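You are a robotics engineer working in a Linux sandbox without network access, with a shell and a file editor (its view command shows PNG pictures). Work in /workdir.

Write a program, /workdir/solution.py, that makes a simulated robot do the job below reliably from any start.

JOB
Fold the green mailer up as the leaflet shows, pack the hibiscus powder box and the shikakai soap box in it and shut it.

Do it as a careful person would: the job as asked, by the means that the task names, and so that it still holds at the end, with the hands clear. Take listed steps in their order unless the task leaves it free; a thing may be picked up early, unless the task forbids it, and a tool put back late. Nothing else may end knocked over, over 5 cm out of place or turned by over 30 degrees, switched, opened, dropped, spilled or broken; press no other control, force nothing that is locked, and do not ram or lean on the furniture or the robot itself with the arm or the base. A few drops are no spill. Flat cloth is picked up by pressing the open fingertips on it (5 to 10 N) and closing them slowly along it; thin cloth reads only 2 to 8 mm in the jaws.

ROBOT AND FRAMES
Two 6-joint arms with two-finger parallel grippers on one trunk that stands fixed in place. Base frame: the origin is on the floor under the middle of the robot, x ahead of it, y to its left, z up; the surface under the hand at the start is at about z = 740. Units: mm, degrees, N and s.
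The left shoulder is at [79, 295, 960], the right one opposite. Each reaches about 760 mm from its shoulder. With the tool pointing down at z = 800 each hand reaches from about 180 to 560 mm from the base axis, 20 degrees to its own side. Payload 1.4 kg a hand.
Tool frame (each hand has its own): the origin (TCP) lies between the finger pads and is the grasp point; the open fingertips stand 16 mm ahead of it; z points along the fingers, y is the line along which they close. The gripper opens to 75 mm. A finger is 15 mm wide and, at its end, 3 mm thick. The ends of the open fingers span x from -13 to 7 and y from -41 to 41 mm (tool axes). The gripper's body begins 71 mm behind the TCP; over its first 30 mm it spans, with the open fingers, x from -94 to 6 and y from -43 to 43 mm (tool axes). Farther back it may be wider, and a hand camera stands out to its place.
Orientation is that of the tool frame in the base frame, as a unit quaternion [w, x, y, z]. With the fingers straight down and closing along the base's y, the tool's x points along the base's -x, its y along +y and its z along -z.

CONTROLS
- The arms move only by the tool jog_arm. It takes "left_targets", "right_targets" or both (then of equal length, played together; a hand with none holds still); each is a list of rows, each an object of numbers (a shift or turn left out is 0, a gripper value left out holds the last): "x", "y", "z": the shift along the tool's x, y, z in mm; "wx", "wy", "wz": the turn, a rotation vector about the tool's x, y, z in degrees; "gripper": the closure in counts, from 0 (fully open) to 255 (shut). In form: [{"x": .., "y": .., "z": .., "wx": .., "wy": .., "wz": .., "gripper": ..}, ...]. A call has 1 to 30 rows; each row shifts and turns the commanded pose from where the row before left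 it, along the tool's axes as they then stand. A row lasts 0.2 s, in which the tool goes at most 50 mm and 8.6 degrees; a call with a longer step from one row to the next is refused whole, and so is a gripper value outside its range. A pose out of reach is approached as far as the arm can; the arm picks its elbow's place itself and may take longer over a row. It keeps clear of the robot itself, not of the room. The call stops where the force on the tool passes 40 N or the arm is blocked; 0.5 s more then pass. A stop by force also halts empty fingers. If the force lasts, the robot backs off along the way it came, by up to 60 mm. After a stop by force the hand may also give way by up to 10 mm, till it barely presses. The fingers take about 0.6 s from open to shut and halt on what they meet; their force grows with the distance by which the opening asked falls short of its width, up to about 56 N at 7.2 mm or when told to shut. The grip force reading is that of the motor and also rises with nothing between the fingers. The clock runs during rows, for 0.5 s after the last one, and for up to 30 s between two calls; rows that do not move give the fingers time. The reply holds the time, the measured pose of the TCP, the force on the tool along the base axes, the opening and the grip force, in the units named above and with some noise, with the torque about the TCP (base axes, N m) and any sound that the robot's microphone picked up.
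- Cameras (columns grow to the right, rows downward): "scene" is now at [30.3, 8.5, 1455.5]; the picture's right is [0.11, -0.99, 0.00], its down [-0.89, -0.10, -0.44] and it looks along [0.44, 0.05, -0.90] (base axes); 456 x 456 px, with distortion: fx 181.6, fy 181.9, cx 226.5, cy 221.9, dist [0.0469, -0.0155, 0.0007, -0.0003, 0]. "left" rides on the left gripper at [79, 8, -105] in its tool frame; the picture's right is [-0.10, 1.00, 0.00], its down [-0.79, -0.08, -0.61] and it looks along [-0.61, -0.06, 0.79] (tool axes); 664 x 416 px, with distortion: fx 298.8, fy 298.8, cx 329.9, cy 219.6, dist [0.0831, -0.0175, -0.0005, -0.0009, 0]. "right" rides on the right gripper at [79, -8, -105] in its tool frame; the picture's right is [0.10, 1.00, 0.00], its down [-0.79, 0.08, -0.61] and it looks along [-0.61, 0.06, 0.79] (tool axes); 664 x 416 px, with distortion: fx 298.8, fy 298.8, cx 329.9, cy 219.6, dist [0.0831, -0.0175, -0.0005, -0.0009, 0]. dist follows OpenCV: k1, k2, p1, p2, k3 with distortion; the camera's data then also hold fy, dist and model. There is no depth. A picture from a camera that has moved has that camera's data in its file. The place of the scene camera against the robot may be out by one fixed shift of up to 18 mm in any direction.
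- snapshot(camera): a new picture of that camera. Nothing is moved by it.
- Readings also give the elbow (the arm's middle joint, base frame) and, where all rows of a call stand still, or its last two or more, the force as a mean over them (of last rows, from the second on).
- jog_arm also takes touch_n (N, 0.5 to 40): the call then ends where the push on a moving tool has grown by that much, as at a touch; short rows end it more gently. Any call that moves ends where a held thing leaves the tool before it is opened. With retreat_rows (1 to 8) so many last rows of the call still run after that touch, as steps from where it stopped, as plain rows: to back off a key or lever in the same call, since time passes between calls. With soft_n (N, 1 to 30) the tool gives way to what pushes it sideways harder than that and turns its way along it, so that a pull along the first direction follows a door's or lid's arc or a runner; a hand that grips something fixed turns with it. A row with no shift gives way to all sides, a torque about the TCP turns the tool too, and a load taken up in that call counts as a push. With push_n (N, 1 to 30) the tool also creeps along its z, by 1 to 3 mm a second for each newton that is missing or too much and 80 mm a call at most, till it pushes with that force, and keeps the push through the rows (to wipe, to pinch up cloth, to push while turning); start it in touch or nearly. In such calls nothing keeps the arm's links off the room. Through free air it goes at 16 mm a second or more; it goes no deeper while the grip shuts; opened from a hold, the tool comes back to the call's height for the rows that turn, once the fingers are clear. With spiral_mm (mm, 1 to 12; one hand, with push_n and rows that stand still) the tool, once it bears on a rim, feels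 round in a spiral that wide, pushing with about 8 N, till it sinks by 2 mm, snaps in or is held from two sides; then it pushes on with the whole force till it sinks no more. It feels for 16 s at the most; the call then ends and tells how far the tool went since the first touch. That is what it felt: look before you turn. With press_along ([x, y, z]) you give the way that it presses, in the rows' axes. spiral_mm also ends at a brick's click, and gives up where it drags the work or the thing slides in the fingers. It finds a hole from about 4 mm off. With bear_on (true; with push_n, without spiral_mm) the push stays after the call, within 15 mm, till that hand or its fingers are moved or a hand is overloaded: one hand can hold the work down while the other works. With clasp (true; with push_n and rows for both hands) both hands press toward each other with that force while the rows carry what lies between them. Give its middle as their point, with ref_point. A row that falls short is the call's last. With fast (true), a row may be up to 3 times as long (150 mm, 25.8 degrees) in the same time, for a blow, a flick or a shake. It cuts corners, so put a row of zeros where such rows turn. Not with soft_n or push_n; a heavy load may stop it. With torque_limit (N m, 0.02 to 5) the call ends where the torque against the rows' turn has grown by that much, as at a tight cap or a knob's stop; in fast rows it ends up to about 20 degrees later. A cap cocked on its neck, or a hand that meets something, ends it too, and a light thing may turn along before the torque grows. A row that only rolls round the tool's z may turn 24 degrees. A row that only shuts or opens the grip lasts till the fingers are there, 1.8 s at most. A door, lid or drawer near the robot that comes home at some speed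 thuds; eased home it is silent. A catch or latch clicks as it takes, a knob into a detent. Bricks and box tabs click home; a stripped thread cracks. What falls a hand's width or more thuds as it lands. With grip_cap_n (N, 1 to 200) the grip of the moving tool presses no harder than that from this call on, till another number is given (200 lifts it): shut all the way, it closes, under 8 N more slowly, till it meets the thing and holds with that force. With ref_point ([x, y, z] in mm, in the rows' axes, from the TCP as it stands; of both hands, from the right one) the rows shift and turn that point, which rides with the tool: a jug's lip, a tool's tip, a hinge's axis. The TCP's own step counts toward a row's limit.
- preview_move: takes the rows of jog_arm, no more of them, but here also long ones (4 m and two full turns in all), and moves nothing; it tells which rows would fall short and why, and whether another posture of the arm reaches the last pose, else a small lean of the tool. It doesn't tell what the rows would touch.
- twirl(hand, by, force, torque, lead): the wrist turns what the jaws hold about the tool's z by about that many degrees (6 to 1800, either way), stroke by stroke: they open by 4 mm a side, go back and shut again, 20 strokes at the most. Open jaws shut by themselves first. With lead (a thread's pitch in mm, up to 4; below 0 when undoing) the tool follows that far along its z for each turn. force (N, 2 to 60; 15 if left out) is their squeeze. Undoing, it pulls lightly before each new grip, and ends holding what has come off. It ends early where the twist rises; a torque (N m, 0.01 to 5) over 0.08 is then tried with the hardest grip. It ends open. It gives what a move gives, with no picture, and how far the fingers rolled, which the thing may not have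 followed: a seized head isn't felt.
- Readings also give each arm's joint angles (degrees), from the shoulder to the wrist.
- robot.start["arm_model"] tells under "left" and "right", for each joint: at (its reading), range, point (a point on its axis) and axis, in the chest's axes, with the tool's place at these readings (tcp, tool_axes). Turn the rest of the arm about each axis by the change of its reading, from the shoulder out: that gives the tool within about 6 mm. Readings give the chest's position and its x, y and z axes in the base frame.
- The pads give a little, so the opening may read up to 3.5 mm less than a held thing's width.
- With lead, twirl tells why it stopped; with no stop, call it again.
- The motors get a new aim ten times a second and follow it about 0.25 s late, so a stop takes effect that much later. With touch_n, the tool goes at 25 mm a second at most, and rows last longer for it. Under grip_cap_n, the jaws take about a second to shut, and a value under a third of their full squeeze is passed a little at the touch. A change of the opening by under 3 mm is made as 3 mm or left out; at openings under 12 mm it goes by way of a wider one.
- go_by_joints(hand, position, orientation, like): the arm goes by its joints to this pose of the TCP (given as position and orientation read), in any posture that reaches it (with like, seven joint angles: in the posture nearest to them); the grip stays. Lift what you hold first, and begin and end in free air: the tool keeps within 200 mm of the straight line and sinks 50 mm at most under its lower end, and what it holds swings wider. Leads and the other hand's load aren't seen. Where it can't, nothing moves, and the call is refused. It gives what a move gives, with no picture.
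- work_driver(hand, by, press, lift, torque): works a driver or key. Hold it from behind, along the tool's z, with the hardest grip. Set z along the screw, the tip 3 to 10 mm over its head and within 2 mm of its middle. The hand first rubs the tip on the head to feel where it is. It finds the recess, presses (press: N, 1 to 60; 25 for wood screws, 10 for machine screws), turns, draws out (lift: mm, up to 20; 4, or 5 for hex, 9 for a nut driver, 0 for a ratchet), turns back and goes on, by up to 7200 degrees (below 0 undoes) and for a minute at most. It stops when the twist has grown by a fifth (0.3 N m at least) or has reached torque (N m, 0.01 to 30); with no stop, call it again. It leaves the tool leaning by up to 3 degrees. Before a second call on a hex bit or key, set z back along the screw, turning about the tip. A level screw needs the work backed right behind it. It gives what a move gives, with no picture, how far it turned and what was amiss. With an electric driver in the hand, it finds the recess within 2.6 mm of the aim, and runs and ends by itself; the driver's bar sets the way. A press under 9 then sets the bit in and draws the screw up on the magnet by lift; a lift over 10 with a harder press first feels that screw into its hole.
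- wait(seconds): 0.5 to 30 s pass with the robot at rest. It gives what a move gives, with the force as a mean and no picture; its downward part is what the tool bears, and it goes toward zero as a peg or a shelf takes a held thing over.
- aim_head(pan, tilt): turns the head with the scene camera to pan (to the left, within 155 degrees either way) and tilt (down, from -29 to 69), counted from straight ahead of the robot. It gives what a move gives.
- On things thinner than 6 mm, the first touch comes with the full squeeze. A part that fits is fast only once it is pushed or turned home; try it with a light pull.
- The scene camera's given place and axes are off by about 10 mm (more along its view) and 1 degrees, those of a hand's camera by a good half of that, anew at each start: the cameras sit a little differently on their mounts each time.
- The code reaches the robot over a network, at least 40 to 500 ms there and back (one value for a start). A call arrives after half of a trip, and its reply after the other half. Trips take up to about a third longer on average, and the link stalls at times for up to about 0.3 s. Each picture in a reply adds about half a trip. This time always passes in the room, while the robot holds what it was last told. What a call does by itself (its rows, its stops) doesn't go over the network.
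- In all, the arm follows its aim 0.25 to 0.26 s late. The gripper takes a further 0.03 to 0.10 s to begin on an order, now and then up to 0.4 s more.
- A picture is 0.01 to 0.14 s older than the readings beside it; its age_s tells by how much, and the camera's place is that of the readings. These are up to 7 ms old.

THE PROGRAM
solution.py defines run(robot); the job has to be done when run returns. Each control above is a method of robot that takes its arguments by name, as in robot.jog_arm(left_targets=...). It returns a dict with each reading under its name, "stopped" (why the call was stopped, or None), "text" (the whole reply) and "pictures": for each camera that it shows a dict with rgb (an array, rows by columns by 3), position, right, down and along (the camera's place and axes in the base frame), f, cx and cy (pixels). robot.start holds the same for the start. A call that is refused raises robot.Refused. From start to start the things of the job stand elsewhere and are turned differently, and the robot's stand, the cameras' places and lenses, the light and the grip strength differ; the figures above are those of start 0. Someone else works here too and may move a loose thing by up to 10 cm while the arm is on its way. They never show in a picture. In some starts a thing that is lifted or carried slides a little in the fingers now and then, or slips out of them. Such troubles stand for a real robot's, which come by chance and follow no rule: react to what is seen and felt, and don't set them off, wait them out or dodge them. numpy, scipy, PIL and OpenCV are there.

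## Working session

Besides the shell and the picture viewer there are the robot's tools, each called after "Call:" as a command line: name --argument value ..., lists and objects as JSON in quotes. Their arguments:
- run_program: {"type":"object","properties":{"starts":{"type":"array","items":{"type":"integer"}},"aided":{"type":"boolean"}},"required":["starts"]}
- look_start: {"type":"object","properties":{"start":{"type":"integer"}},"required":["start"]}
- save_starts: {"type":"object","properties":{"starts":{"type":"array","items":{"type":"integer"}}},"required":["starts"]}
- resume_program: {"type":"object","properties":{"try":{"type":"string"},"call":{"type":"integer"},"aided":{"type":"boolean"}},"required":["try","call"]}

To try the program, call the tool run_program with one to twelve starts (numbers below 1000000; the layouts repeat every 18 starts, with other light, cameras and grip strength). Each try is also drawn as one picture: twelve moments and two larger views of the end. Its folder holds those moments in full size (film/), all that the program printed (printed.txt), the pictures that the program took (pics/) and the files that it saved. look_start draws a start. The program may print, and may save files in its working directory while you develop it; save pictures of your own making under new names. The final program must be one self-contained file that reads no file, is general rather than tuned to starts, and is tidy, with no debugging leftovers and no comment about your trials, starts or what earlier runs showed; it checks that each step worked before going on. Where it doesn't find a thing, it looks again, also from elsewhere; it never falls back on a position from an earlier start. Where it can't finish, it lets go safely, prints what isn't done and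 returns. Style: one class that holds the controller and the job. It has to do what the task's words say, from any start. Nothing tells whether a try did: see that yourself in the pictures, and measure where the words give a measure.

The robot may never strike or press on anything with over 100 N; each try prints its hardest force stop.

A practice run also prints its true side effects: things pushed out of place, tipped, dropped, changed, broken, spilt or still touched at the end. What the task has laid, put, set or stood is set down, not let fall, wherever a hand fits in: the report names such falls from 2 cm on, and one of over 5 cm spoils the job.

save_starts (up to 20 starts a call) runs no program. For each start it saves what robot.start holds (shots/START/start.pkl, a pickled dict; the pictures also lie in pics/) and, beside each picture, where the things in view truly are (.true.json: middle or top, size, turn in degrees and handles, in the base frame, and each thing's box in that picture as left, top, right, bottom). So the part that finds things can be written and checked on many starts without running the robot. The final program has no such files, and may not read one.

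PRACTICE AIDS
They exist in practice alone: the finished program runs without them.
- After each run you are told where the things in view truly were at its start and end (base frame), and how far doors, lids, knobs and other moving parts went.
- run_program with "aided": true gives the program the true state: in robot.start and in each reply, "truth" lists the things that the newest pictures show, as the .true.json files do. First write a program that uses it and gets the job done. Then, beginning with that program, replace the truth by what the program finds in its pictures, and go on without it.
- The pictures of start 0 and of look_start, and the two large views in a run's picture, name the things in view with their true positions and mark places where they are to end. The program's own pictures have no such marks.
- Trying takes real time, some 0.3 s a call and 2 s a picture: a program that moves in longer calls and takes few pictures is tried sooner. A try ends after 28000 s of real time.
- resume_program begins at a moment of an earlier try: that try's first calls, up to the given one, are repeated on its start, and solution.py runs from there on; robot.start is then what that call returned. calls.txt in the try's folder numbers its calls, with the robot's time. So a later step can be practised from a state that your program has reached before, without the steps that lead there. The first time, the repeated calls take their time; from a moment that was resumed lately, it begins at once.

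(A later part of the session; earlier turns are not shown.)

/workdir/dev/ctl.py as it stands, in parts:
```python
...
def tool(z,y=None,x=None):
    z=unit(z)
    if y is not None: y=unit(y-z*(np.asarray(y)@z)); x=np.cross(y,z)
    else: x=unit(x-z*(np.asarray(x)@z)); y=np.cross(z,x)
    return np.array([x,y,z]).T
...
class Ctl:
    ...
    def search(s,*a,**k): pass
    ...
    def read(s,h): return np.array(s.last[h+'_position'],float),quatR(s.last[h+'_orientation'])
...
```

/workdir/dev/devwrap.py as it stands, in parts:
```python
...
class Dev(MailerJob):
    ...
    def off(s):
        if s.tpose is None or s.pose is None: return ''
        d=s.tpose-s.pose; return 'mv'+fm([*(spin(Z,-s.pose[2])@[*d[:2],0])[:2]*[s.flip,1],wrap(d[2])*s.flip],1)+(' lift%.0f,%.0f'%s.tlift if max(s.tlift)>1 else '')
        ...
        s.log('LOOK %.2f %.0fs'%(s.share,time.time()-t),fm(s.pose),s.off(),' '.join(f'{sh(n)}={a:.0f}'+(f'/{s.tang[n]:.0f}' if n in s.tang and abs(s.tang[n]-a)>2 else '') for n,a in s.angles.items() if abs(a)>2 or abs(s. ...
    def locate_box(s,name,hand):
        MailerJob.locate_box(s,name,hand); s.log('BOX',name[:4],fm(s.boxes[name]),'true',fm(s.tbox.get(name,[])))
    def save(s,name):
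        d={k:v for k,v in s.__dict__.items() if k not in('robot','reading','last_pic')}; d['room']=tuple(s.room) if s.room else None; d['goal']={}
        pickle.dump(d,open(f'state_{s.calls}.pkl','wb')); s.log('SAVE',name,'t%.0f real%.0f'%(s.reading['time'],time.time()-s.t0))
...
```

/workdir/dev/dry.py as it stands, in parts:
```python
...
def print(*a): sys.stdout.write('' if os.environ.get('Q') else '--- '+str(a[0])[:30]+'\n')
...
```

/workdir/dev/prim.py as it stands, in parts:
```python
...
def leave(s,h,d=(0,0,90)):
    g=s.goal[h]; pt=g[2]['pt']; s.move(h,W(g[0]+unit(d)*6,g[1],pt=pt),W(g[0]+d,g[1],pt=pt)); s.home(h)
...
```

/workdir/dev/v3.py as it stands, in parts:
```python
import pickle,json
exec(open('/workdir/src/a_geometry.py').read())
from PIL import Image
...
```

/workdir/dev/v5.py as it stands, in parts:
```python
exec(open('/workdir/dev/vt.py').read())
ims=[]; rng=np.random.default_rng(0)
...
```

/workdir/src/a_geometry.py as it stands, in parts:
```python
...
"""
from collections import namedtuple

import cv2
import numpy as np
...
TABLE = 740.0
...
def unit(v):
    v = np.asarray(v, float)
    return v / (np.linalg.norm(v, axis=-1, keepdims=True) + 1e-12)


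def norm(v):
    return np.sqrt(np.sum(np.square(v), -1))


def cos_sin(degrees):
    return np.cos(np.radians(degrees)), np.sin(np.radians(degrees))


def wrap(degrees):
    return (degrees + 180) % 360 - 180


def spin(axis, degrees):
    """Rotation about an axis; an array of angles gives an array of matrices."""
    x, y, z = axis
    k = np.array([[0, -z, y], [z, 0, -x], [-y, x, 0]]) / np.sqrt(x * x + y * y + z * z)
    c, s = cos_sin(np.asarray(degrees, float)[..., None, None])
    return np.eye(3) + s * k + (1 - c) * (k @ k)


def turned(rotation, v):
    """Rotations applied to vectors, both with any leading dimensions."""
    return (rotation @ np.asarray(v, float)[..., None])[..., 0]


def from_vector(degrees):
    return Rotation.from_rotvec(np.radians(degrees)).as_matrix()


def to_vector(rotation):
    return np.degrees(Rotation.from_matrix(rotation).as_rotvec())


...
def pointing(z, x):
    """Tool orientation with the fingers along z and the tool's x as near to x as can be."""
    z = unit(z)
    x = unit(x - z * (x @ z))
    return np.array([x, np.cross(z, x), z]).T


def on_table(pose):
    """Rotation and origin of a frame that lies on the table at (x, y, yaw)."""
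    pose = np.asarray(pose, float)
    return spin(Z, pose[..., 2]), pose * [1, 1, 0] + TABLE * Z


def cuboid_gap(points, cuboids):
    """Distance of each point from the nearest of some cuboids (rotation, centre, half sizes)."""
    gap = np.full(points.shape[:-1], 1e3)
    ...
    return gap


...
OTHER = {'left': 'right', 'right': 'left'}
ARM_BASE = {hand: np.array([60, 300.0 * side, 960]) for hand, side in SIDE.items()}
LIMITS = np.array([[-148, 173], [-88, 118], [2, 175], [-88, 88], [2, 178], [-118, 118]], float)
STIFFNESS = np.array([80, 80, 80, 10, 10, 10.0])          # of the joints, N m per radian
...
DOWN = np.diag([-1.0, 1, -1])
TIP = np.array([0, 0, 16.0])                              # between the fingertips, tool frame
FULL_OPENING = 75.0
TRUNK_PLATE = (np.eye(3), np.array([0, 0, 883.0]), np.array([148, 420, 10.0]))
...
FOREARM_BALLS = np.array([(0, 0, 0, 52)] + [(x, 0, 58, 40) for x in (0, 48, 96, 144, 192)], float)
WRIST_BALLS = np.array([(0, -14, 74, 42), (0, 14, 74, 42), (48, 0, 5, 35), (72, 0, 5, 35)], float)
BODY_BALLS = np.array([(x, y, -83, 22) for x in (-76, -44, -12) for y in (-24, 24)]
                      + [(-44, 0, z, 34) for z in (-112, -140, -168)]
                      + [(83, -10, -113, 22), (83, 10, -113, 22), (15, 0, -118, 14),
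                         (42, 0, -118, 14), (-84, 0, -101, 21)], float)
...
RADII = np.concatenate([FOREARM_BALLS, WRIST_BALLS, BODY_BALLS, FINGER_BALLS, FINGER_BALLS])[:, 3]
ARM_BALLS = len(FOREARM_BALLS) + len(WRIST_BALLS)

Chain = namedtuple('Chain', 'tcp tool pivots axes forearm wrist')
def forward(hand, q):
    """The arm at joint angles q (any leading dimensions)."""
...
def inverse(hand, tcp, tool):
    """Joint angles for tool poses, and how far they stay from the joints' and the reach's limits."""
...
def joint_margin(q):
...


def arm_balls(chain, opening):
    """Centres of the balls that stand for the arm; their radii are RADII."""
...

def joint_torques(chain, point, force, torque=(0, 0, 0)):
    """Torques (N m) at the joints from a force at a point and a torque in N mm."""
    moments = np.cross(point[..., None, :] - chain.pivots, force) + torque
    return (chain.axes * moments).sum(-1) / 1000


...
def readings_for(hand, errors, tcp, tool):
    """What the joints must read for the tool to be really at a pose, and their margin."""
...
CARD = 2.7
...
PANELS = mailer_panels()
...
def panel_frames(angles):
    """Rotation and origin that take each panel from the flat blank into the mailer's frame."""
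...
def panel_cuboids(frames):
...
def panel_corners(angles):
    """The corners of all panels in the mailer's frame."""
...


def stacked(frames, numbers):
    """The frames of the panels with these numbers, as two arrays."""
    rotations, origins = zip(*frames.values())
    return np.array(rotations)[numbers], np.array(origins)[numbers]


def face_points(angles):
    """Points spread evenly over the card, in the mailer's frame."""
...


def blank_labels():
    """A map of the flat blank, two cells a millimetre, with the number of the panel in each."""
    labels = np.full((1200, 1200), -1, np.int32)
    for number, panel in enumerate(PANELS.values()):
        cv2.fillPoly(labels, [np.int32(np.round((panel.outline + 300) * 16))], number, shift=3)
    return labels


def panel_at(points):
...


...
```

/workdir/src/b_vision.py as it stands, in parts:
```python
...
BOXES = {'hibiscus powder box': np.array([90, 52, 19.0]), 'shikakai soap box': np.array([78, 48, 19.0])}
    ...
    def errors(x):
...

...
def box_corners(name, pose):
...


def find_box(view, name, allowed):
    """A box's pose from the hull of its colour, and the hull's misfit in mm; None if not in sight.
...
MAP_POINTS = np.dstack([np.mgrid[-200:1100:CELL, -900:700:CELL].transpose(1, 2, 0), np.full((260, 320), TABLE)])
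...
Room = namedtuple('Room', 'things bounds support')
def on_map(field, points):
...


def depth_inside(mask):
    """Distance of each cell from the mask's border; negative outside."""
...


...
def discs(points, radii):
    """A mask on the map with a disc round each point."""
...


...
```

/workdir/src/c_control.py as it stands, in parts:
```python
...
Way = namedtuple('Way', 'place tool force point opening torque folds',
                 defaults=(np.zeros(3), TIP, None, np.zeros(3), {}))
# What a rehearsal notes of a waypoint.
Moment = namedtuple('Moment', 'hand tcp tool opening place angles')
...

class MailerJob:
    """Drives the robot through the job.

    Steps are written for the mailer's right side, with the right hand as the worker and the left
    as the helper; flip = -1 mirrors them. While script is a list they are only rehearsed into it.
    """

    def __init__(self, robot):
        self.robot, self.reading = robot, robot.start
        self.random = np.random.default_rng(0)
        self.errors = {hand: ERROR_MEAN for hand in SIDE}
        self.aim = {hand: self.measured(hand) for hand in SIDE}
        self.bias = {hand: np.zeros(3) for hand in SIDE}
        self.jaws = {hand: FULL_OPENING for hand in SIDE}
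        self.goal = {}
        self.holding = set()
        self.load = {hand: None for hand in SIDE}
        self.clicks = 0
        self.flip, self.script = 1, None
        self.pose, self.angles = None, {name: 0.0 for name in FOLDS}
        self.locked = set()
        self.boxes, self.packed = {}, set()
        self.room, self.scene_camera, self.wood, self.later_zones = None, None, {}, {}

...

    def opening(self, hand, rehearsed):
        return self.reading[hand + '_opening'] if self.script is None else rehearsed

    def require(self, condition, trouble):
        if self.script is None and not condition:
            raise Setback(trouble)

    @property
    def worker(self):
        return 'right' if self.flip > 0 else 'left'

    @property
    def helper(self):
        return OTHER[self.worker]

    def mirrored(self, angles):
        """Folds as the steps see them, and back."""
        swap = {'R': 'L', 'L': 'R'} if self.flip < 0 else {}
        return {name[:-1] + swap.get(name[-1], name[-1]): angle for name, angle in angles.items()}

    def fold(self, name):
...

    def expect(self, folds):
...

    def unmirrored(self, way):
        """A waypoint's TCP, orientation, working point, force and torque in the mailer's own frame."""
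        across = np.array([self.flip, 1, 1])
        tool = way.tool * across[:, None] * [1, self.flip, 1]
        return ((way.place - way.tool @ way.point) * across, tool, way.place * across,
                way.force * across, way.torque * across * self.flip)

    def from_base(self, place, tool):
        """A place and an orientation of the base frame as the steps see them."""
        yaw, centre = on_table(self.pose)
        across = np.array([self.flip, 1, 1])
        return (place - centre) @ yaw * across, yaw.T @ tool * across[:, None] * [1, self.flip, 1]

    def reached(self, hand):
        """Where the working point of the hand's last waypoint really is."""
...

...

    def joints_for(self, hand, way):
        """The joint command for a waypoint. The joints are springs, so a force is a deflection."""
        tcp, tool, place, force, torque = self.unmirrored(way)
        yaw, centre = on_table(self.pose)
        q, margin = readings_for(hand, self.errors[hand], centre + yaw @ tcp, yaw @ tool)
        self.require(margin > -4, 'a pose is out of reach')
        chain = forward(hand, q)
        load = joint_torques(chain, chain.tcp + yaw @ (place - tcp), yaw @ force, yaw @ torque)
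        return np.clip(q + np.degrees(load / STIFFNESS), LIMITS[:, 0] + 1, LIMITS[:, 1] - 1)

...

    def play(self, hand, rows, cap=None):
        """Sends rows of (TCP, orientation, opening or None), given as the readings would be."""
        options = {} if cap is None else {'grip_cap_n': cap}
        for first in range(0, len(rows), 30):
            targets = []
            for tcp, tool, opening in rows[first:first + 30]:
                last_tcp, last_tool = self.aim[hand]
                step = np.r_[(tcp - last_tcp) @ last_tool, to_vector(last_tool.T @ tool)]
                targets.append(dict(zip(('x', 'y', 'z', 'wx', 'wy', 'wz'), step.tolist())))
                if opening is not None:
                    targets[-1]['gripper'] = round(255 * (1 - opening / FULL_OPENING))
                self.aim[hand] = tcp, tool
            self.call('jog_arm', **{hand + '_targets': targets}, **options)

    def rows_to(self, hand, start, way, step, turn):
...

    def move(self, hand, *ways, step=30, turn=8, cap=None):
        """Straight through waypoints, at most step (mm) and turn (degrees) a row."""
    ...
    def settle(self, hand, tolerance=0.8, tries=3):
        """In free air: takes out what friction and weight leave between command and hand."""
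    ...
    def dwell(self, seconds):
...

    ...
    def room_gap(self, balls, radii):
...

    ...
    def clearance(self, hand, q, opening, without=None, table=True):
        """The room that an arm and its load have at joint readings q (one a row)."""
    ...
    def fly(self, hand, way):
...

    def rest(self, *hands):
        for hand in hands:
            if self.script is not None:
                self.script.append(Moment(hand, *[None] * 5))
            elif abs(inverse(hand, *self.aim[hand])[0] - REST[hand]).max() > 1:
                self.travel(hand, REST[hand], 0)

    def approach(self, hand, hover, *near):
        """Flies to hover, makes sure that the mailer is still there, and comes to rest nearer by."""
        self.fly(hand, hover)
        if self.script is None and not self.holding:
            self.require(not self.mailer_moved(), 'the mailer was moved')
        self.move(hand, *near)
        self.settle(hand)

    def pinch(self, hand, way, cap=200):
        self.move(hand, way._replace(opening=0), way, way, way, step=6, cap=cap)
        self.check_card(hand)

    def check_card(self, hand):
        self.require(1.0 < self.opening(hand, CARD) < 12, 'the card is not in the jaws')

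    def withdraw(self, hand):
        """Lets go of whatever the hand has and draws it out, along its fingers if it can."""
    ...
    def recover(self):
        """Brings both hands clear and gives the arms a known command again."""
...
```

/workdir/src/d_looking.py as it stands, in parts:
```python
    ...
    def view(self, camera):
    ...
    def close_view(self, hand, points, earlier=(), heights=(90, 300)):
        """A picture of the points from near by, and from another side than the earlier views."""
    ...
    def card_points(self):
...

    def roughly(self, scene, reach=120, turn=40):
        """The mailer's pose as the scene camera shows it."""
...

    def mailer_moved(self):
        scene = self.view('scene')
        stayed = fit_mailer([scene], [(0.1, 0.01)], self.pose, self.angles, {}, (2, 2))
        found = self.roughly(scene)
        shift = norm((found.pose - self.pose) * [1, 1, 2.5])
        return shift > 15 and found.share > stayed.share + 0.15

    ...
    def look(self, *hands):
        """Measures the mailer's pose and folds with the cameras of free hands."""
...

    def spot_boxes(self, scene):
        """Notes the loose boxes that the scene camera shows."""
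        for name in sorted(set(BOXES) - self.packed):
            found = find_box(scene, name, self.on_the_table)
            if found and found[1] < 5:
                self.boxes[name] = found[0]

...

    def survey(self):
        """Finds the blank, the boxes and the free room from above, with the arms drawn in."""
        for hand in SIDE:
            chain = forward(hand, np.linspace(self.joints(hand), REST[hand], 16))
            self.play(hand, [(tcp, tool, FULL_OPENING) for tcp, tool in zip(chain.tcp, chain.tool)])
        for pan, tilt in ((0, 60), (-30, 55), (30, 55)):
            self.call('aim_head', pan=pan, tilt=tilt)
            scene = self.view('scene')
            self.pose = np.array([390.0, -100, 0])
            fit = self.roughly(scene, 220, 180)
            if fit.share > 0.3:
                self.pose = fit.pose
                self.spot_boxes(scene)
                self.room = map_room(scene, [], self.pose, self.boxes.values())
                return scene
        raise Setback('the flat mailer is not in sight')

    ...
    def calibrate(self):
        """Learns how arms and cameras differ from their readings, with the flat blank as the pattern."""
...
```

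```bash
cd /workdir; cat > /tmp/pv.py <<'E'
exec(open('/workdir/dev/vt.py').read())
import re,collections
D=sum((pickle.load(open(f'/workdir/runs/079_start{n}/prev.pkl','rb')) for n in (2,8)),[])
print(collections.Counter(re.sub(r'[-\d.]+','#',t)[:150] for h,q,t in D).most_common(6))
rows=[]
for h,q,t in D:
    g=cuboid_gap(arm_balls(forward(h,q),75),[TRUNK_PLATE])-RADII
    bad='body' in t; m=re.search(r"row 2[^)]*short by ([\d.]+)",t)
    if 'short' in t and not bad: continue
    rows.append((g.min(),g.argmin(),bad,'row 1' in t,arm_balls(forward(h,q),75)[g.argmin()],m and m.group(1)))
rows.sort(key=lambda r:r[0])
for lo in range(-15,45,5):
    s=[r for r in rows if lo<=r[0]<lo+5 and not r[3]]; print(lo,len(s),sum(r[2] for r in s),'bad',sorted(r[1].item() for r in s if r[2]),'ok',sorted(r[1].item() for r in s if not r[2]) if lo<15 else '')
print('row1',[(round(r[0]),r[1].item()) for r in rows if r[3]])
E
python3 /tmp/pv.py | cut -c1-900
```

```text
[('every row is in reach', 282), ("right hand would fall short: row # (row #: the arm would meet the robot's body; short by # mm and # degrees; no clear posture reaches the last pose fr", 50), ("left hand would fall short: row # (row #: the arm would meet the robot's body; short by # mm and # degrees; no clear posture reaches the last pose fro", 48), ("left hand would fall short: row #, # (row #: the arm would meet the robot's body; short by # mm and # degrees; no clear posture reaches the last pose ", 29), ("right hand would fall short: row #, # (row #: the arm would meet the robot's body; short by # mm and # degrees; no clear posture reaches the last pose", 19), ('right hand would fall short: row #, # (row #: joint # at its end (# is at the shoulder); short by # mm and # degrees; another posture of the arm reach', 3)]
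-15 32 19 bad [8, 10, 10, 14, 15, 19, 19, 20, 33, 35, 36, 36, 36, 36, 36, 44, 44, 47, 47] ok [6, 19, 19, 20, 20, 20, 34, 36, 36, 36, 47, 49, 49]
-10 40 23 bad [7, 11, 14, 17, 19, 19, 20, 25, 25, 27, 28, 29, 29, 29, 30, 33, 40, 42, 42, 42, 43, 45, 47] ok [6, 10, 11, 18, 18, 18, 19, 19, 20, 20, 20, 23, 36, 38, 38, 42, 49]
-5 36 8 bad [10, 20, 23, 27, 31, 33, 34, 36] ok [6, 6, 6, 6, 6, 18, 19, 19, 19, 19, 19, 19, 20, 20, 20, 20, 20, 20, 20, 20, 23, 24, 24, 36, 36, 38, 43, 46]
0 21 6 bad [10, 18, 19, 35, 36, 48] ok [7, 8, 18, 18, 19, 19, 19, 19, 20, 20, 20, 20, 34, 36, 47]
5 35 13 bad [10, 11, 11, 20, 20, 22, 31, 40, 47, 47, 47, 49, 49] ok [6, 6, 6, 11, 19, 19, 19, 19, 19, 20, 23, 24, 25, 27, 31, 37, 37, 37, 40, 41, 42, 44]
10 18 6 bad [20, 23, 37, 37, 41, 47] ok [18, 19, 19, 19, 20, 20, 24, 26, 28, 37, 42, 47]
15 26 6 bad [7, 11, 19, 20, 20, 47] ok 
20 31 8 bad [10, 18, 18, 18, 19, 19, 20, 35] ok 
25 45 3 bad [18, 20, 20] ok 
30 32 2 bad [19, 20] ok 
35 34 4 bad [34, 37, 47, 49] ok 
40 30 0 bad [] ok 
row1 [(-15, 19), (-14, 20), (-14, 34), (-14, 22), (-14, 21), (-14, 22), (-14, 47), (-14, 22), (-14, 35), (-12, 20), (-12, 49), (-11, 17), (-11, 20), (-11, 6), (-10, 19), (-10, 20), (-9, 19), (-8, 11), (-8, 17), (-8, 6), (-7, 6), (-6, 20), (-6, 20), (-5, 5), (-4, 17), (-3, 20), (-2, 17), (-2, 14), (2, 22), (3, 21), (6, 25), (7, 18), (7, 27), (8, 17), (8, 22), (8, 26), (10, 18), (11, 22), (13, 7), (16, 21), (17, 7), (18, 22), (19, 36), (20, 20), (21, 18), (23, 6), (26, 34), (27, 20), (37, 34)]
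```

```bash
cd /workdir; cat >> /tmp/pv.py <<'E'
print()
for h,q,t in D:
    b=arm_balls(forward(h,q),75); g=cuboid_gap(b,[TRUNK_PLATE])-RADII
    if 'body' in t and 'row 1' not in t and g.min()>8:
        print(h[0],round(g.min()),g.argmin(),b[g.argmin()].round(),forward(h,q).tcp.round(),re.findall(r"short by ([\d.]+)",t),re.findall(r"short: row ([\d, ]+)",t))
E
python3 /tmp/pv.py | tail -n +16 | cut -c1-200
```

```text
l 37 34 [196. 241. 857.] [215. 177. 817.] ['14.0'] ['2 ']
l 31 20 [161. 166. 822.] [270. 253. 842.] ['24.0'] ['2 ']
l 35 37 [177. 136. 921.] [189. 169. 900.] ['23.0'] ['2 ']
l 25 20 [136. 330. 940.] [272. 296. 945.] ['6.0'] ['2 ']
l 25 20 [172.  18. 832.] [304.  56. 859.] ['14.0'] ['2 ']
l 25 19 [163.  16. 829.] [ 204. -119.  825.] ['7.0'] ['2 ']
l 10 47 [172. 266. 889.] [226. 320. 901.] ['15.0'] ['2 ']
l 25 18 [198. 111. 840.] [287. 258. 815.] ['4.0'] ['2 ']
l 9 20 [145. 282. 842.] [277. 329. 848.] ['41.0'] ['2 ']
l 21 10 [188. -18. 858.] [266. -15. 773.] ['12.0'] ['2 ']
l 8 47 [157. 321. 853.] [198. 315. 787.] ['25.0'] ['2 ']
l 12 37 [153. 283. 909.] [184. 300. 931.] ['31.0'] ['2 ']
r 20 19 [172.  11. 839.] [264. -60. 760.] ['11.0'] ['2 ']
r 19 47 [ 180. -370.  866.] [ 235. -328.  831.] ['11.0'] ['2 ']
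r 10 41 [ 166. -310.  896.] [ 213. -315.  890.] ['4.0'] ['2 ']
r 8 20 [ 170. -208.  853.] [ 266. -156.  764.] ['6.0'] ['2 ']
r 18 20 [169. 169. 839.] [304. 152. 803.] ['18.0'] ['2 ']
r 18 7 [ 189. -116.  829.] [ 363. -196.  780.] ['19.0'] ['2 ']
r 24 18 [204.  73. 908.] [249. -55. 800.] ['22.0'] ['2 ']
r 36 49 [ 175. -267.  831.] [ 251. -202.  807.] ['17.0'] ['2 ']
l 14 23 [172.  30. 847.] [250.  69. 749.] ['17.0'] ['2 ']
l 26 20 [170.  83. 830.] [182. 205. 762.] ['4.0'] ['2 ']
l 24 18 [205.  -2. 900.] [240.  99. 764.] ['35.0'] ['2 ']
l 19 20 [167. 281. 837.] [305. 271. 811.] ['20.0'] ['2 ']
l 9 40 [165. 208. 883.] [199. 223. 860.] ['6.0'] ['2 ']
l 33 19 [164. -53. 821.] [ 271. -143.  806.] ['9.0'] ['2 ']
l 24 19 [171. 114. 833.] [289. 131. 759.] ['19.0'] ['2 ']
r 40 47 [ 200. -322.  905.] [ 236. -256.  924.] ['17.0'] ['2 ']
r 22 18 [ 196. -386.  845.] [ 271. -235.  804.] ['14.0'] ['2 ']
r 24 35 [ 175. -132.  847.] [ 174. -155.  764.] ['24.0'] ['2 ']
r 11 20 [ 134. -313.  840.] [ 184. -219.  748.] ['39.0'] ['2 ']
r 20 11 [ 186. -266.  856.] [ 274. -329.  817.] ['11.0'] ['2 ']
r 10 37 [ 117. -244.  908.] [ 157. -243.  902.] ['4.0'] ['2 ']
r 12 47 [ 173. -384.  901.] [ 216. -320.  899.] ['10.0'] ['2 ']
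```

```bash
cd /workdir; cat > /tmp/pv2.py <<'E'
exec(open('/workdir/dev/vt.py').read())
import re
D=sum((pickle.load(open(f'/workdir/runs/079_start{n}/prev.pkl','rb')) for n in (2,8)),[])
S=[]
for h,q,t in D:
    if 'row 1' in t or ('short' in t and 'body' not in t): continue
    m=re.findall(r"short by ([\d.]+) mm and ([\d.]+)",t); c=forward(h,q)
    S.append((h,c,float(m[0][0]) if m else 0,float(m[0][1]) if m else 0))
bad=[s for s in S if s[2]]; ok=[s for s in S if not s[2]]
print(len(bad),len(ok),np.percentile([s[3] for s in bad],[10,50,90,100]))
# in the tool frame: nearest plate point at the stop
P=np.stack(np.meshgrid([148.],np.arange(-420,421,6.),[873.,893]),-1).reshape(-1,3)
def stop(s): 
    q,_=inverse(s[0],s[1].tcp+X*s[2],s[1].tool); return forward(s[0],q)
G=np.array([cuboid_gap(arm_balls(stop(s),75),[TRUNK_PLATE])-RADII for s in bad])
print('gap at stop',np.percentile(G.min(1),[0,10,25,50,75,90,100]))
for name,sl in (('fore',range(6)),('wrist',range(6,10)),('body',range(10,19)),('cam',range(19,24)),('fing',range(24,50))):
    k=np.isin(G.argmin(1),sl); O=np.array([(cuboid_gap(arm_balls(s[1],75),[TRUNK_PLATE])-RADII)[list(sl)].min() for s in ok])
    print(name,np.sort(G.min(1)[k]).round().astype(int).tolist(),'ok min',np.sort(O)[:12].round().astype(int).tolist())
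k=G.min(1)>22
print([ (s[0][0],stop(s).tcp.round().astype(int).tolist(),s[2]) for s,kk in zip(bad,k) if kk][:20])
E
python3 /tmp/pv2.py | cut -c1-700
```

```text
98 282 [0. 0. 0. 1.]
gap at stop [-14.   -5.7   7.3  16.3  28.   35.7  56.4]
fore [] ok min [29, 30, 30, 37, 37, 42, 42, 45, 48, 48, 48, 50]
wrist [10, 28, 32] ok min [-11, -8, -6, -5, -4, -4, -3, -1, -1, 1, 2, 4]
body [-4, 8, 9, 10, 10, 14, 17, 22, 29, 30, 32, 34, 35, 36, 46, 54] ok min [-10, -10, -9, -9, -8, -6, -6, -5, -2, -2, 0, 1]
cam [-14, -12, -10, -4, -4, -3, 1, 2, 9, 12, 13, 15, 17, 17, 19, 21, 25, 25, 27, 27, 28, 28, 28, 30, 31, 34, 36, 36, 41, 44] ok min [-14, -14, -13, -13, -10, -8, -8, -8, -8, -7, -6, -5]
fing [-14, -14, -14, -14, -10, -9, -7, -5, -5, -4, -3, -3, 2, 3, 5, 7, 8, 9, 10, 10, 11, 12, 12, 13, 14, 15, 15, 15, 16, 16, 18, 19, 21, 21, 22, 23, 23, 24, 25, 25, 27, 28, 30, 32, 33, 41, 47, 49, 56] ok min [-14, -14, -14, -14, -14, -13, -11, -9, -8, -7, -6, -6]
[('l', [232, 240, 832], 28.0), ('l', [229, 177, 817], 14.0), ('l', [294, 253, 842], 24.0), ('l', [212, 169, 900], 23.0), ('l', [278, 296, 945], 6.0), ('l', [318, 56, 859], 14.0), ('l', [211, -119, 825], 7.0), ('l', [241, 320, 901], 15.0), ('l', [291, 258, 815], 4.0), ('l', [318, 329, 848], 41.0), ('l', [278, -15, 773], 12.0), ('l', [215, 300, 931], 31.0), ('r', [275, -60, 760], 11.0), ('r', [205, -247, 817], 17.0), ('r', [246, -328, 831], 11.0), ('r', [288, -275, 816], 38.0), ('r', [322, 152, 803], 18.0), ('r', [203, -268, 774], 32.0), ('r', [382, -196, 780], 19.0), ('r', [271, -55, 800], 22.0)]
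```

```bash
cd /workdir; cat >> /tmp/pv2.py <<'E'
from scipy.optimize import minimize
Bs=np.array([arm_balls(stop(s),75) for s in bad]); Bo=np.array([arm_balls(s[1],75) for s in ok]); grp=np.r_[[0]*6,[0]*4,[1]*9,[2]*5,[3]*26]
def gap(B,x):
    box=(np.eye(3),np.array([0,0,(x[1]+x[2])/2]),np.array([x[0],420,abs(x[2]-x[1])/2]))
    d=abs(B-box[1])-box[2]; return (norm(np.maximum(d,0))+np.minimum(d.max(-1),0)-RADII-x[3:7][grp]).min(1)
def cost(x): return np.log1p((gap(Bs,x)/5)**2).sum()+np.log1p((np.minimum(gap(Bo,x),0)/5)**2).sum()+.01*(x[3:]**2).sum()
best=min((minimize(cost,[148,z0,z0+20,0,0,0,0],method='Powell') for z0 in (830,850,873,890)),key=lambda r:r.fun); x=best.x
print(x,best.fun); print(np.percentile(gap(Bs,x),[0,10,25,50,75,90,100]),np.sort(gap(Bo,x))[:20])
E
python3 /tmp/pv2.py | tail -2| cut -c1-700
```

```text
[162.6 797.  859.2  -4.4   4.4  -7.    3.1] 98.05932402418321
[-12.6  -3.2  -1.6   1.    8.1  17.1  65.4] [-11.3 -10.1  -5.2  -4.8  -4.6  -2.9  -1.9  -1.7  -1.6  -1.4  -1.3  -1.3  -1.3  -1.3  -0.7  -0.4  -0.3  -0.1   0.    0. ]
```

```bash
cd /workdir; ls runs/079_start2/film | head -20; python3 - <<'E'
from PIL import Image
im=Image.open('/workdir/runs/079_start2/film.png'); print(im.size)
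im.crop((0,im.size[1]*55//100,im.size[0],im.size[1])).save('/workdir/pics/a.png')
E
```

```text
00_0s.png
01_8s.png
02_10s.png
03_20s.png
04_25s.png
05_30s.png
06_35s.png
07_40s.png
08_45s.png
09_56s.png
10_61s.png
11_62s.png
(1280, 1000)
```

View /workdir/pics/a.png

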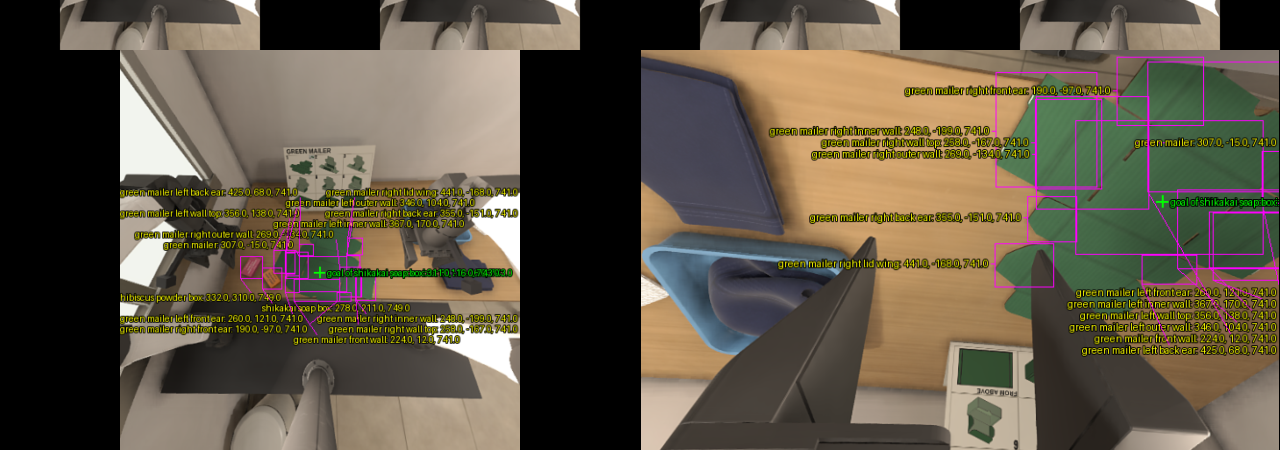

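```bash
cd /workdir; cat >> /tmp/pv2.py <<'E'
def gap2(B,x,parts=False):
    box=(np.eye(3),np.array([0,0,(x[1]+x[2])/2]),np.array([x[0],x[10],abs(x[2]-x[1])/2]))
    d=abs(B-box[1])-box[2]; g=norm(np.maximum(d,0))+np.minimum(d.max(-1),0)
    c=np.hypot(np.maximum(np.hypot(B[...,0]-x[9],abs(B[...,1])-300)-x[7],0),np.maximum(np.maximum(B[...,2]-x[8],830-B[...,2]),0))
    c[:,:6]=1e3
    if parts: return (g-RADII-x[3:7][grp]).min(1),(c-RADII-x[3:7][grp]).min(1)
    return (np.minimum(g,c)-RADII-x[3:7][grp]).min(1)
def cost(x): return np.log1p((gap2(Bs,x)/5)**2).sum()+np.log1p((np.minimum(gap2(Bo,x),0)/5)**2).sum()+.01*(x[3:7]**2).sum()
best=min((minimize(cost,[160,z0,855,0,0,0,0,r,1000,60,420],method='Powell') for z0 in (800,830) for r in (50,80)),key=lambda r:r.fun); x=best.x
print(x,best.fun); g=gap2(Bs,x); print(np.percentile(g,[0,10,25,50,75,90,100]),np.sort(gap2(Bo,x))[:20])
for s,gg,B in zip(bad,g,Bs):
    if gg>10:
        box=(np.eye(3),np.array([0,0,(x[1]+x[2])/2]),np.array([x[0],420,abs(x[2]-x[1])/2])); d=cuboid_gap(B,[box])-RADII
        print(s[0][0],round(gg),d.argmin(),B[d.argmin()].round(),stop(s).tcp.round(),s[2],'z',s[1].tool[:,2].round(1),'x',s[1].tool[:,0].round(1))
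E
python3 /tmp/pv2.py | tail -n +11| cut -c1-200
```

```text
[ 176.1  790.8  867.2  -17.8   -9.7  -20.2  -10.6   68.2 1011.2   77.   432.6] 65.62699514139413
[-18.3  -3.6  -1.7   0.2   3.9   8.2  33.7] [-11.6  -5.6  -4.9  -4.6  -4.4  -3.5  -3.4  -3.4  -2.6  -2.4  -2.   -2.   -1.8  -1.3  -1.1  -1.   -0.4  -0.2   0.3   0.7]
r 13 49 [ 192. -267.  831.] [ 268. -202.  807.] 17.0 z [-0.1  0.9 -0.4] x [0.8 0.3 0.5]
l 10 49 [190.  62. 808.] [275.  99. 764.] 35.0 z [ 0.   0.4 -0.9] x [0.7 0.6 0.3]
l 16 36 [188. 292. 882.] [217. 217. 946.] 13.0 z [ 0.4 -0.9 -0.3] x [-0.5 -0.4  0.8]
r 34 36 [ 95. -99. 904.] [ 187. -113.  948.] 34.0 z [ 0.9  0.1 -0.5] x [ 0.4 -0.8  0.5]
```

```bash
cd /workdir; grep -n "def grip" -A3 dev/ctl.py; grep -n "def move" -A8 dev/ctl.py;  grep -n "def rows" -A14 dev/ctl.py; grep -n "def settle" -A8 dev/ctl.py; grep -n "LIMIT" dev/ctl.py | head -5; grep -n TRUNK_PLATE src/*.py; cat runs/075_start13/printed.txt | cut -c1-220 | tail -22
```

```text
131:    def grip(s,h,g,**kw): s.play({h:[(*s.cmd[h],g)]*2},**kw)
132-    def home(s,*hs,grip=None):
133-        s.play({h:s.swings(h,[s.high(h,*s.cmd[h]),ik(h,[300,330*SIDE[h],1000],DOWN)[0]],grip) for h in hs})
134-    def snap(s,cam,name=''):
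96:    def move(s,h,*way,step=30,turn=8,grip=None,**kw):
97-        return s.play({h:s.rows(h,way,step,turn,grip)},**kw)
98-    def both(s,L,R,step=30,turn=8,**kw):
99-        return s.play({'left':s.rows('left',L,step,turn,None),'right':s.rows('right',R,step,turn,None)},**kw)
100-    def swing(s,h,q1,grip=None):
101-        q0=ik(h,*s.cmd[h])[0]; s.bias[h]=np.zeros(3); n=1
102-        while True:
103-            P=[fk(h,q0+(q1-q0)*i/n) for i in range(n+1)]
104-            if all(np.linalg.norm(a[0]-b[0])<40 and angle(a[1],b[1])<8.3 for a,b in zip(P,P[1:])): break
80:    def rows(s,h,way,step,turn,grip):
81-        out=[]; p0,R0=s.cmd[h]
82-        for w in way:
83-            o=w[2] if len(w)>2 else {}; pt=o.get('pt',TIP); w=(w[0]+w[1]@(TIP-pt),w[1])
84-            q=s.C.joints(h,*s.world(w[0],w[1]))
85-            if 'F' in o:
86-                M,c=s.M(); p,R,pts,ax=fk(h,q,True); at=p+R@pt
87-                q=q+np.degrees([(np.cross(a,at-b)@(M@o['F'])+a@(M@o.get('T',0*Z)))/1000 for a,b in zip(ax,pts+pts[4:])]/KP)
88-            p,R=fk(h,q); p=p+s.bias[h]
89-            m=s.margin(h,w[0],w[1]); q=np.clip(q,QLIM[:,0]+1,QLIM[:,1]-1); p,R=fk(h,q); p=p+s.bias[h]
90-            if m<s.LIMIT: raise RuntimeError(f'margin {h} {w[0]} {m} {q}')
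91-            n=max(1,int(np.ceil(max(np.linalg.norm(p-p0)/step,angle(R0,R)/turn))))
92-            g=o.get('g',grip)
93-            out+=[(p0+(p-p0)*i/n,slerp(R0,R,i/n),g) for i in range(1,n+1)]; p0,R0=p,R
94-        s.goal[h]=(np.array(way[-1][0],float),*way[-1][1:])
125:    def settle(s,h,tol=.8,n=3):
126-        M,c=s.M()
127-        for _ in range(n):
128-            e=s.goal[h][0]-s.tip(h)
129-            if np.linalg.norm(e)<tol: break
130-            s.bias[h]=s.bias[h]+M@e*.9; s.move(h,s.goal[h])
131-    def grip(s,h,g,**kw): s.play({h:[(*s.cmd[h],g)]*2},**kw)
132-    def home(s,*hs,grip=None):
133-        s.play({h:s.swings(h,[s.high(h,*s.cmd[h]),ik(h,[300,330*SIDE[h],1000],DOWN)[0]],grip) for h in hs})
13:    LIMIT=1; box={'h':np.array([514,214,749,13.]),'s':np.array([372,252,749,-177.])}
90:            if m<s.LIMIT: raise RuntimeError(f'margin {h} {w[0]} {m} {q}')
122:        if m<s.LIMIT: raise RuntimeError(f'margin {h} {tip} {m}')
src/a_geometry.py:98:TRUNK_PLATE = (np.eye(3), np.array([0, 0, 883.0]), np.array([148, 420, 10.0]))
src/b_vision.py:366:    robot = np.all(abs(MAP_POINTS[..., :2]) <= TRUNK_PLATE[2][:2], -1)
src/c_control.py:214:        gap = np.minimum(cuboid_gap(balls, solids), cuboid_gap(balls, [TRUNK_PLATE]) + 10)
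tuck 90 tuck=74 lid=9 back=91 [ -2.8 -11.7  -1. ] 54.0 0.2
tuck 126 tuck=111 lid=8 back=91 [ -3.2 -12.4   6.4] 39.3 0.3
tuck 150 tuck=136 lid=3 back=90 [-1.1 -9.4 11.3] 24.8 0.9
tuck 177 tuck=172 lid=-0 back=90 [ 0.4 -4.7 15.3] 4.8 54.0
24 lid=23 tuck=172 wingR=92 wingL=94 back=90 front=89 [-1.1 -8.  13.1] 4.8 (415.0, 2.0, 742.0, -91.0, 0)
48 lid=48 tuck=172 wingR=92 wingL=94 back=90 front=90 [ 1.1 -4.3  5.6] 4.6 (427.0, -3.0, 741.0, -91.0, 0)
66 lid=67 tuck=172 wingR=92 wingL=94 back=91 front=90 [ 0.6 -5.8 -1. ] 4.6 (429.0, -3.0, 741.0, -91.0, 0)
B on lid=68 tuck=172 wingR=92 wingL=94 back=91 front=90 [-0.2  7.7  3.5] 0.0 (429.0, -3.0, 741.0, -91.0, 0)
A off lid=71 tuck=104 wingR=92 wingL=93 back=91 front=90 [-0.5 -3.6  2.2] 26.0 (431.0, -2.0, 741.0, -94.0, 0)
down lid=92 tuck=97 wingR=92 wingL=93 back=91 front=89 [ 3.8  1.7 -0.2] 0.0 (431.0, -2.0, 741.0, -94.0, 0)
press lid=92 tuck=97 wingR=92 wingL=93 back=91 front=89 [4.9 1.1 0.8] 0.0 (431.0, -2.0, 741.0, -94.0, 0)
end lid=91 tuck=98 wingR=92 wingL=93 back=91 front=89 [-275.8  -82.9  102.8] 26.0 (431.0, -2.0, 741.0, -94.0, 0)
end lid=91 tuck=98 wingR=92 wingL=93 back=91 front=89 [-276.2  -82.4  103. ] 26.0 (431.0, -2.0, 741.0, -94.0, 0)
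```

```bash
cd /workdir; python3 - <<'E'
s=open('src/a_geometry.py').read()
s=s.replace("""TRUNK_PLATE = (np.eye(3), np.array([0, 0, 883.0]), np.array([148, 420, 10.0]))
""","""TRUNK_OUTLINE = np.array([166, 425.0])                    # half sizes of the plate that bears the arms
TRUNK = [(np.eye(3), np.array([0, 0, 828.0]), np.r_[TRUNK_OUTLINE, 29])] + [
    (np.eye(3), np.array([77, 300 * side, 920.0]), np.array([56, 56, 85.0])) for side in SIDE.values()]
""")
s=s.replace("ARM_BALLS = len(FOREARM_BALLS) + len(WRIST_BALLS)","ARM_BALLS = len(FOREARM_BALLS) + len(WRIST_BALLS)\nBULKY_BALLS = ARM_BALLS + len(BODY_BALLS)")
s=s.replace("""    moments = np.cross(point[..., None, :] - chain.pivots, force) + torque
""","""    moments = np.cross(point[..., None, :] - chain.pivots, force[..., None, :]) + torque[..., None, :]
""").replace("def joint_torques(chain, point, force, torque=(0, 0, 0)):","def joint_torques(chain, point, force, torque=np.zeros(3)):")
s=s.replace("""def stacked(frames, numbers):""","""def on_card(name, angles, x, y, off=0):
    \"\"\"Where a point of the flat blank is when folded, off its middle plane toward the inside.\"\"\"
    rotation, origin = panel_frames(angles)[name]
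    return rotation @ [x, y, off] + origin


def stacked(frames, numbers):""")
s=s.replace("from collections import namedtuple\n","from collections import namedtuple\nfrom functools import partial\n")
open('src/a_geometry.py','w').write(s)
s=open('src/b_vision.py').read()
s=s.replace("TRUNK_PLATE[2][:2]","TRUNK_OUTLINE")
open('src/b_vision.py','w').write(s)

s=open('src/c_control.py').read()
a=s.index("# What a rehearsal notes"); b=s.index("class MailerJob")
s=s[:a]+'''# The same without the mirror, as a rehearsal notes it; without a tcp the hand goes to rest.
Moment = namedtuple('Moment', 'hand tcp tool place force torque opening angles', defaults=[None] * 7)
Variant = namedtuple('Variant', 'flip worker action')
Stage = namedtuple('Stage', 'title done variants')

REST = {hand: inverse(hand, np.array([250, 295.0 * side, 1010]), DOWN)[0] for hand, side in SIDE.items()}
TALLEST_THING = TABLE + 280
POSE_STEP = np.array([20, 20, 7.5])
POSES = np.mgrid[220:641:20, -360:281:20, -180:180:7.5].transpose(1, 2, 3, 0)
AMPLE, HOPELESS = 14.0, -6.0                              # leeway, in degrees or in steps of 2 mm
GRABS = np.array([(194, 0), (-194, 0), (105, 186), (-105, 186), (0, 257), (0, 30),
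                  (116, 88), (-116, 88), (116, -88), (-116, -88)], float)
PAD_CENTRE = np.array([0, 0, 10.0])
PACKING_LEAN = 31


class Setback(Exception):
    """A step did not go as it should."""


def at_poses(field, poses):
    """Interpolates a field that is given on POSES."""
    index = (poses - POSES[0, 0, 0]) / POSE_STEP
    index[..., :2] = np.clip(index[..., :2], 0, np.array(field.shape[:2]) - 1)
    return map_coordinates(field, np.moveaxis(index, -1, 0), order=1, mode='grid-wrap')


def placed(points, poses):
    """Points of the mailer's frame in the base frame, for one pose or for each of several."""
    yaw, centre = on_table(poses)
    return points @ np.swapaxes(yaw, -1, -2) + centre[..., None, :]


def dragged(poses, grabs, pulls):
    """Where the flat blank gets to when a fingertip on it at grabs is drawn by pulls (base frame)."""
    def rotated(yaw, v):
        c, s = cos_sin(yaw)
        return np.stack([c * v[..., 0] - s * v[..., 1], s * v[..., 0] + c * v[..., 1]], -1)

    yaw, lever = poses[..., 2], grabs - [0, 65]
    for _ in range(5):
        arm = rotated(yaw, lever)
        moment = arm[..., 0] * pulls[..., 1] - arm[..., 1] * pulls[..., 0]
        yaw = yaw + np.degrees(0.138 * moment / (17000 + norm(lever)**2))
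    finger = poses[..., :2] + rotated(poses[..., 2], grabs)
    return np.concatenate([finger + 0.9 * pulls - rotated(yaw, grabs), yaw[..., None]], -1), finger


def blend(a, b, share):
    return a @ from_vector(share * to_vector(a.T @ b))


def leaning(lean, heading=0):
    """Fingers down, but pointing lean degrees toward the heading; the camera trails."""
    return spin(Z, heading) @ spin(Y, -lean) @ DOWN


def along_side(angle, lean):
    """Fingers pointing inward along a side wall that stands at an angle, leaning toward the lid."""
    return spin(Y, 90 - angle) @ leaning(lean, 90)


def low_corner(tool, y=0):
    """The lower corner of a fingertip that is y from the middle, in the tool frame."""
    return TIP + [-5.5 * np.sign(round(tool[2, 0], 2)), y, 0]


def astride(name, angles, at, azimuth, tilt=0, off=0, **more):
    """Fingers on either face of a panel, come in from an azimuth of the flat blank."""
    out = spin(Z, azimuth) @ X
    across = np.cross(out, Z)
    tool = panel_frames(angles)[name][0] @ spin(across, tilt) @ pointing(-out, across)
    return Way(on_card(name, angles, *at, off), tool, folds=angles, **more)


def side_angles(outer, top, inner):
    return {'outerR': outer, 'topR': top, 'innerR': inner}


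'''+s[b:]
s=s.replace("""    Steps are written for the mailer's right side, with the right hand as the worker and the left
    as the helper; flip = -1 mirrors them. While script is a list they are only rehearsed into it.""",
"""    Steps are written for the mailer's right side, with one hand as the worker and the other as its
    helper; flip = -1 mirrors them. While script is a list they are only rehearsed into it.""")
s=s.replace("self.flip, self.script = 1, None","self.flip, self.worker, self.script = 1, 'right', None")
s=s.replace("""    @property
    def worker(self):
        return 'right' if self.flip > 0 else 'left'

""","")
a=s.index("    def unmirrored(self, way):"); b=s.index("    def from_base")
s=s[:a]+'''    def moment(self, hand, way):
        across = np.array([self.flip, 1, 1])
        return Moment(hand, (way.place - way.tool @ way.point) * across,
                      way.tool * across[:, None] * [1, self.flip, 1], way.place * across,
                      way.force * across, way.torque * across * self.flip, self.jaws[hand], self.angles)

'''+s[b:]
a=s.index("    def joints_for(self"); b=s.index("    def play(self")
s=s[:a]+'''    def postures(self, moment, poses):
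        """Joint readings for a moment, their margin, and the command that also gives its force.

        The joints are springs, so a force is a deflection.
        """
        yaw, centre = on_table(poses)
        q, margin = readings_for(moment.hand, self.errors[moment.hand], centre + yaw @ moment.tcp,
                                 yaw @ moment.tool)
        chain = forward(moment.hand, q)
        load = joint_torques(chain, chain.tcp + yaw @ (moment.place - moment.tcp), yaw @ moment.force,
                             yaw @ moment.torque)
        return q, margin, q + np.degrees(load / STIFFNESS)

    def joints_for(self, hand, way):
        _, margin, command = self.postures(self.moment(hand, way), self.pose)
        self.require(margin > HOPELESS, 'a pose is out of reach')
        return np.clip(command, LIMITS[:, 0] + 1, LIMITS[:, 1] - 1)

    def note(self, hand, way):
        self.goal[hand] = way
        self.expect(way.folds)
        if way.opening is not None:
            self.jaws[hand] = float(np.clip(way.opening, 0, FULL_OPENING))
        if self.script is not None:
            self.script.append(self.moment(hand, way))

'''+s[b:]
s=s.replace("gap = np.minimum(cuboid_gap(balls, solids), cuboid_gap(balls, [TRUNK_PLATE]) + 10)","gap = cuboid_gap(balls, solids + TRUNK)")
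s=s.replace("Moment(hand, *[None] * 5)","Moment(hand)")
s=s.replace("""            self.require(not self.mailer_moved(), 'the mailer was moved')
        self.move(hand, *near)
        self.settle(hand)
""","""            self.require(not self.mailer_moved(), 'the mailer was moved')
        self.move(hand, *near)
        self.settle(hand)

    def press(self, hand, at, tool, force):
        \"\"\"From just above, sets the shut fingertips on the card and presses.\"\"\"
        self.move(hand, Way(np.r_[at, -5], tool), Way(np.r_[at, CARD], tool, -force * Z), step=8)

    def lift_off(self, hand, height):
        place, tool = self.reached(hand), self.goal[hand].tool
        self.move(hand, Way(place + 5 * Z, tool), Way(place + height * Z, tool))
""")
open('src/c_control.py','w').write(s)

s=open('src/d_looking.py').read()
s=s.replace("""        yaw, centre = on_table(self.pose)
        return np.r_[face_points(self.angles)[::6], panel_corners(self.angles)[::2]] @ yaw.T + centre""","""        return placed(card_samples(self.angles), self.pose)""")
s=s.replace("""        found = self.roughly(scene)
        shift = norm((found.pose - self.pose) * [1, 1, 2.5])
        return shift > 15 and found.share > stayed.share + 0.15""","""        if stayed.share > 0.6:
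            return False
        found = self.roughly(scene)
        return norm((found.pose - self.pose) * [1, 1, 2.5]) > 15 and found.share > stayed.share + 0.15""")
open('src/d_looking.py','w').write(s)
s=open('src/a_geometry.py').read()
s=s.replace("""def blank_labels():""","""def card_samples(angles):
    return np.r_[face_points(angles)[::6], panel_corners(angles)[::2]]


def blank_labels():""")
open('src/a_geometry.py','w').write(s)
E
cat > src/e_placing.py <<'E'

    # ------------------------------------------------------------------- where to work from

    def rehearse(self, variant, angles=None):
        """The moments that an action would pass, thinned out, and the folds that it would leave."""
        state = self.flip, self.worker, self.angles, dict(self.goal), dict(self.jaws), set(self.holding)
        self.flip, self.worker, self.angles, self.script = *variant[:2], angles or self.angles, []
        variant.action()
        moments, angles, self.script = self.script, self.angles, None
        self.flip, self.worker, self.angles, self.goal, self.jaws, self.holding = state
        script, last = [], {}
        for moment in moments:
            before = last.get(moment.hand)
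            if (before is None or before.tcp is None or moment.tcp is None or norm(moment.tcp - before.tcp) > 15
                    or abs(moment.tool - before.tool).max() > 0.1 or norm(moment.force - before.force) > 5):
                script.append(moment)
                last[moment.hand] = moment
        return script, angles

    def card_leeway(self, angles, poses):
        """How far the mailer stays from what stands about and from tipping off the table."""
        points = placed(card_samples(angles), poses)
        gap = np.minimum(on_map(self.room.things, points), cuboid_gap(points, TRUNK[:1])).min(-1)
        weight = placed(face_points(angles).mean(0)[None], poses)[..., 0, :]
        return np.minimum(gap + 5, on_map(self.room.support, weight) - 50) / 2

    def leeway(self, script, poses, rigid=ARM_BALLS):
        """What a script has to spare with the mailer at each pose; rigid balls must miss the card."""
        moves = [moment for moment in script if moment.tcp is not None]
        (yaw, centre), alive = on_table(poses), np.arange(len(poses))
        for moment in moves[::5] + moves[2::5]:
            alive = alive[inverse(moment.hand, centre[alive] + yaw[alive] @ moment.tcp,
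                                  yaw[alive] @ moment.tool)[1] > HOPELESS]
        spare, (yaw, centre) = np.full(len(poses), HOPELESS), on_table(poses[alive])
        resting = {hand: self.balls(hand, REST[hand][None], 0) for hand in SIDE}
        arms, least = dict(resting), np.full(len(alive), AMPLE)
        for moment in script:
            if moment.tcp is None:
                arms[moment.hand] = resting[moment.hand]
                continue
            q, margin, command = self.postures(moment, poses[alive])
            chain = forward(moment.hand, q)._replace(tcp=centre + yaw @ moment.tcp, tool=yaw @ moment.tool)
            balls = arms[moment.hand] = arm_balls(chain, moment.opening)
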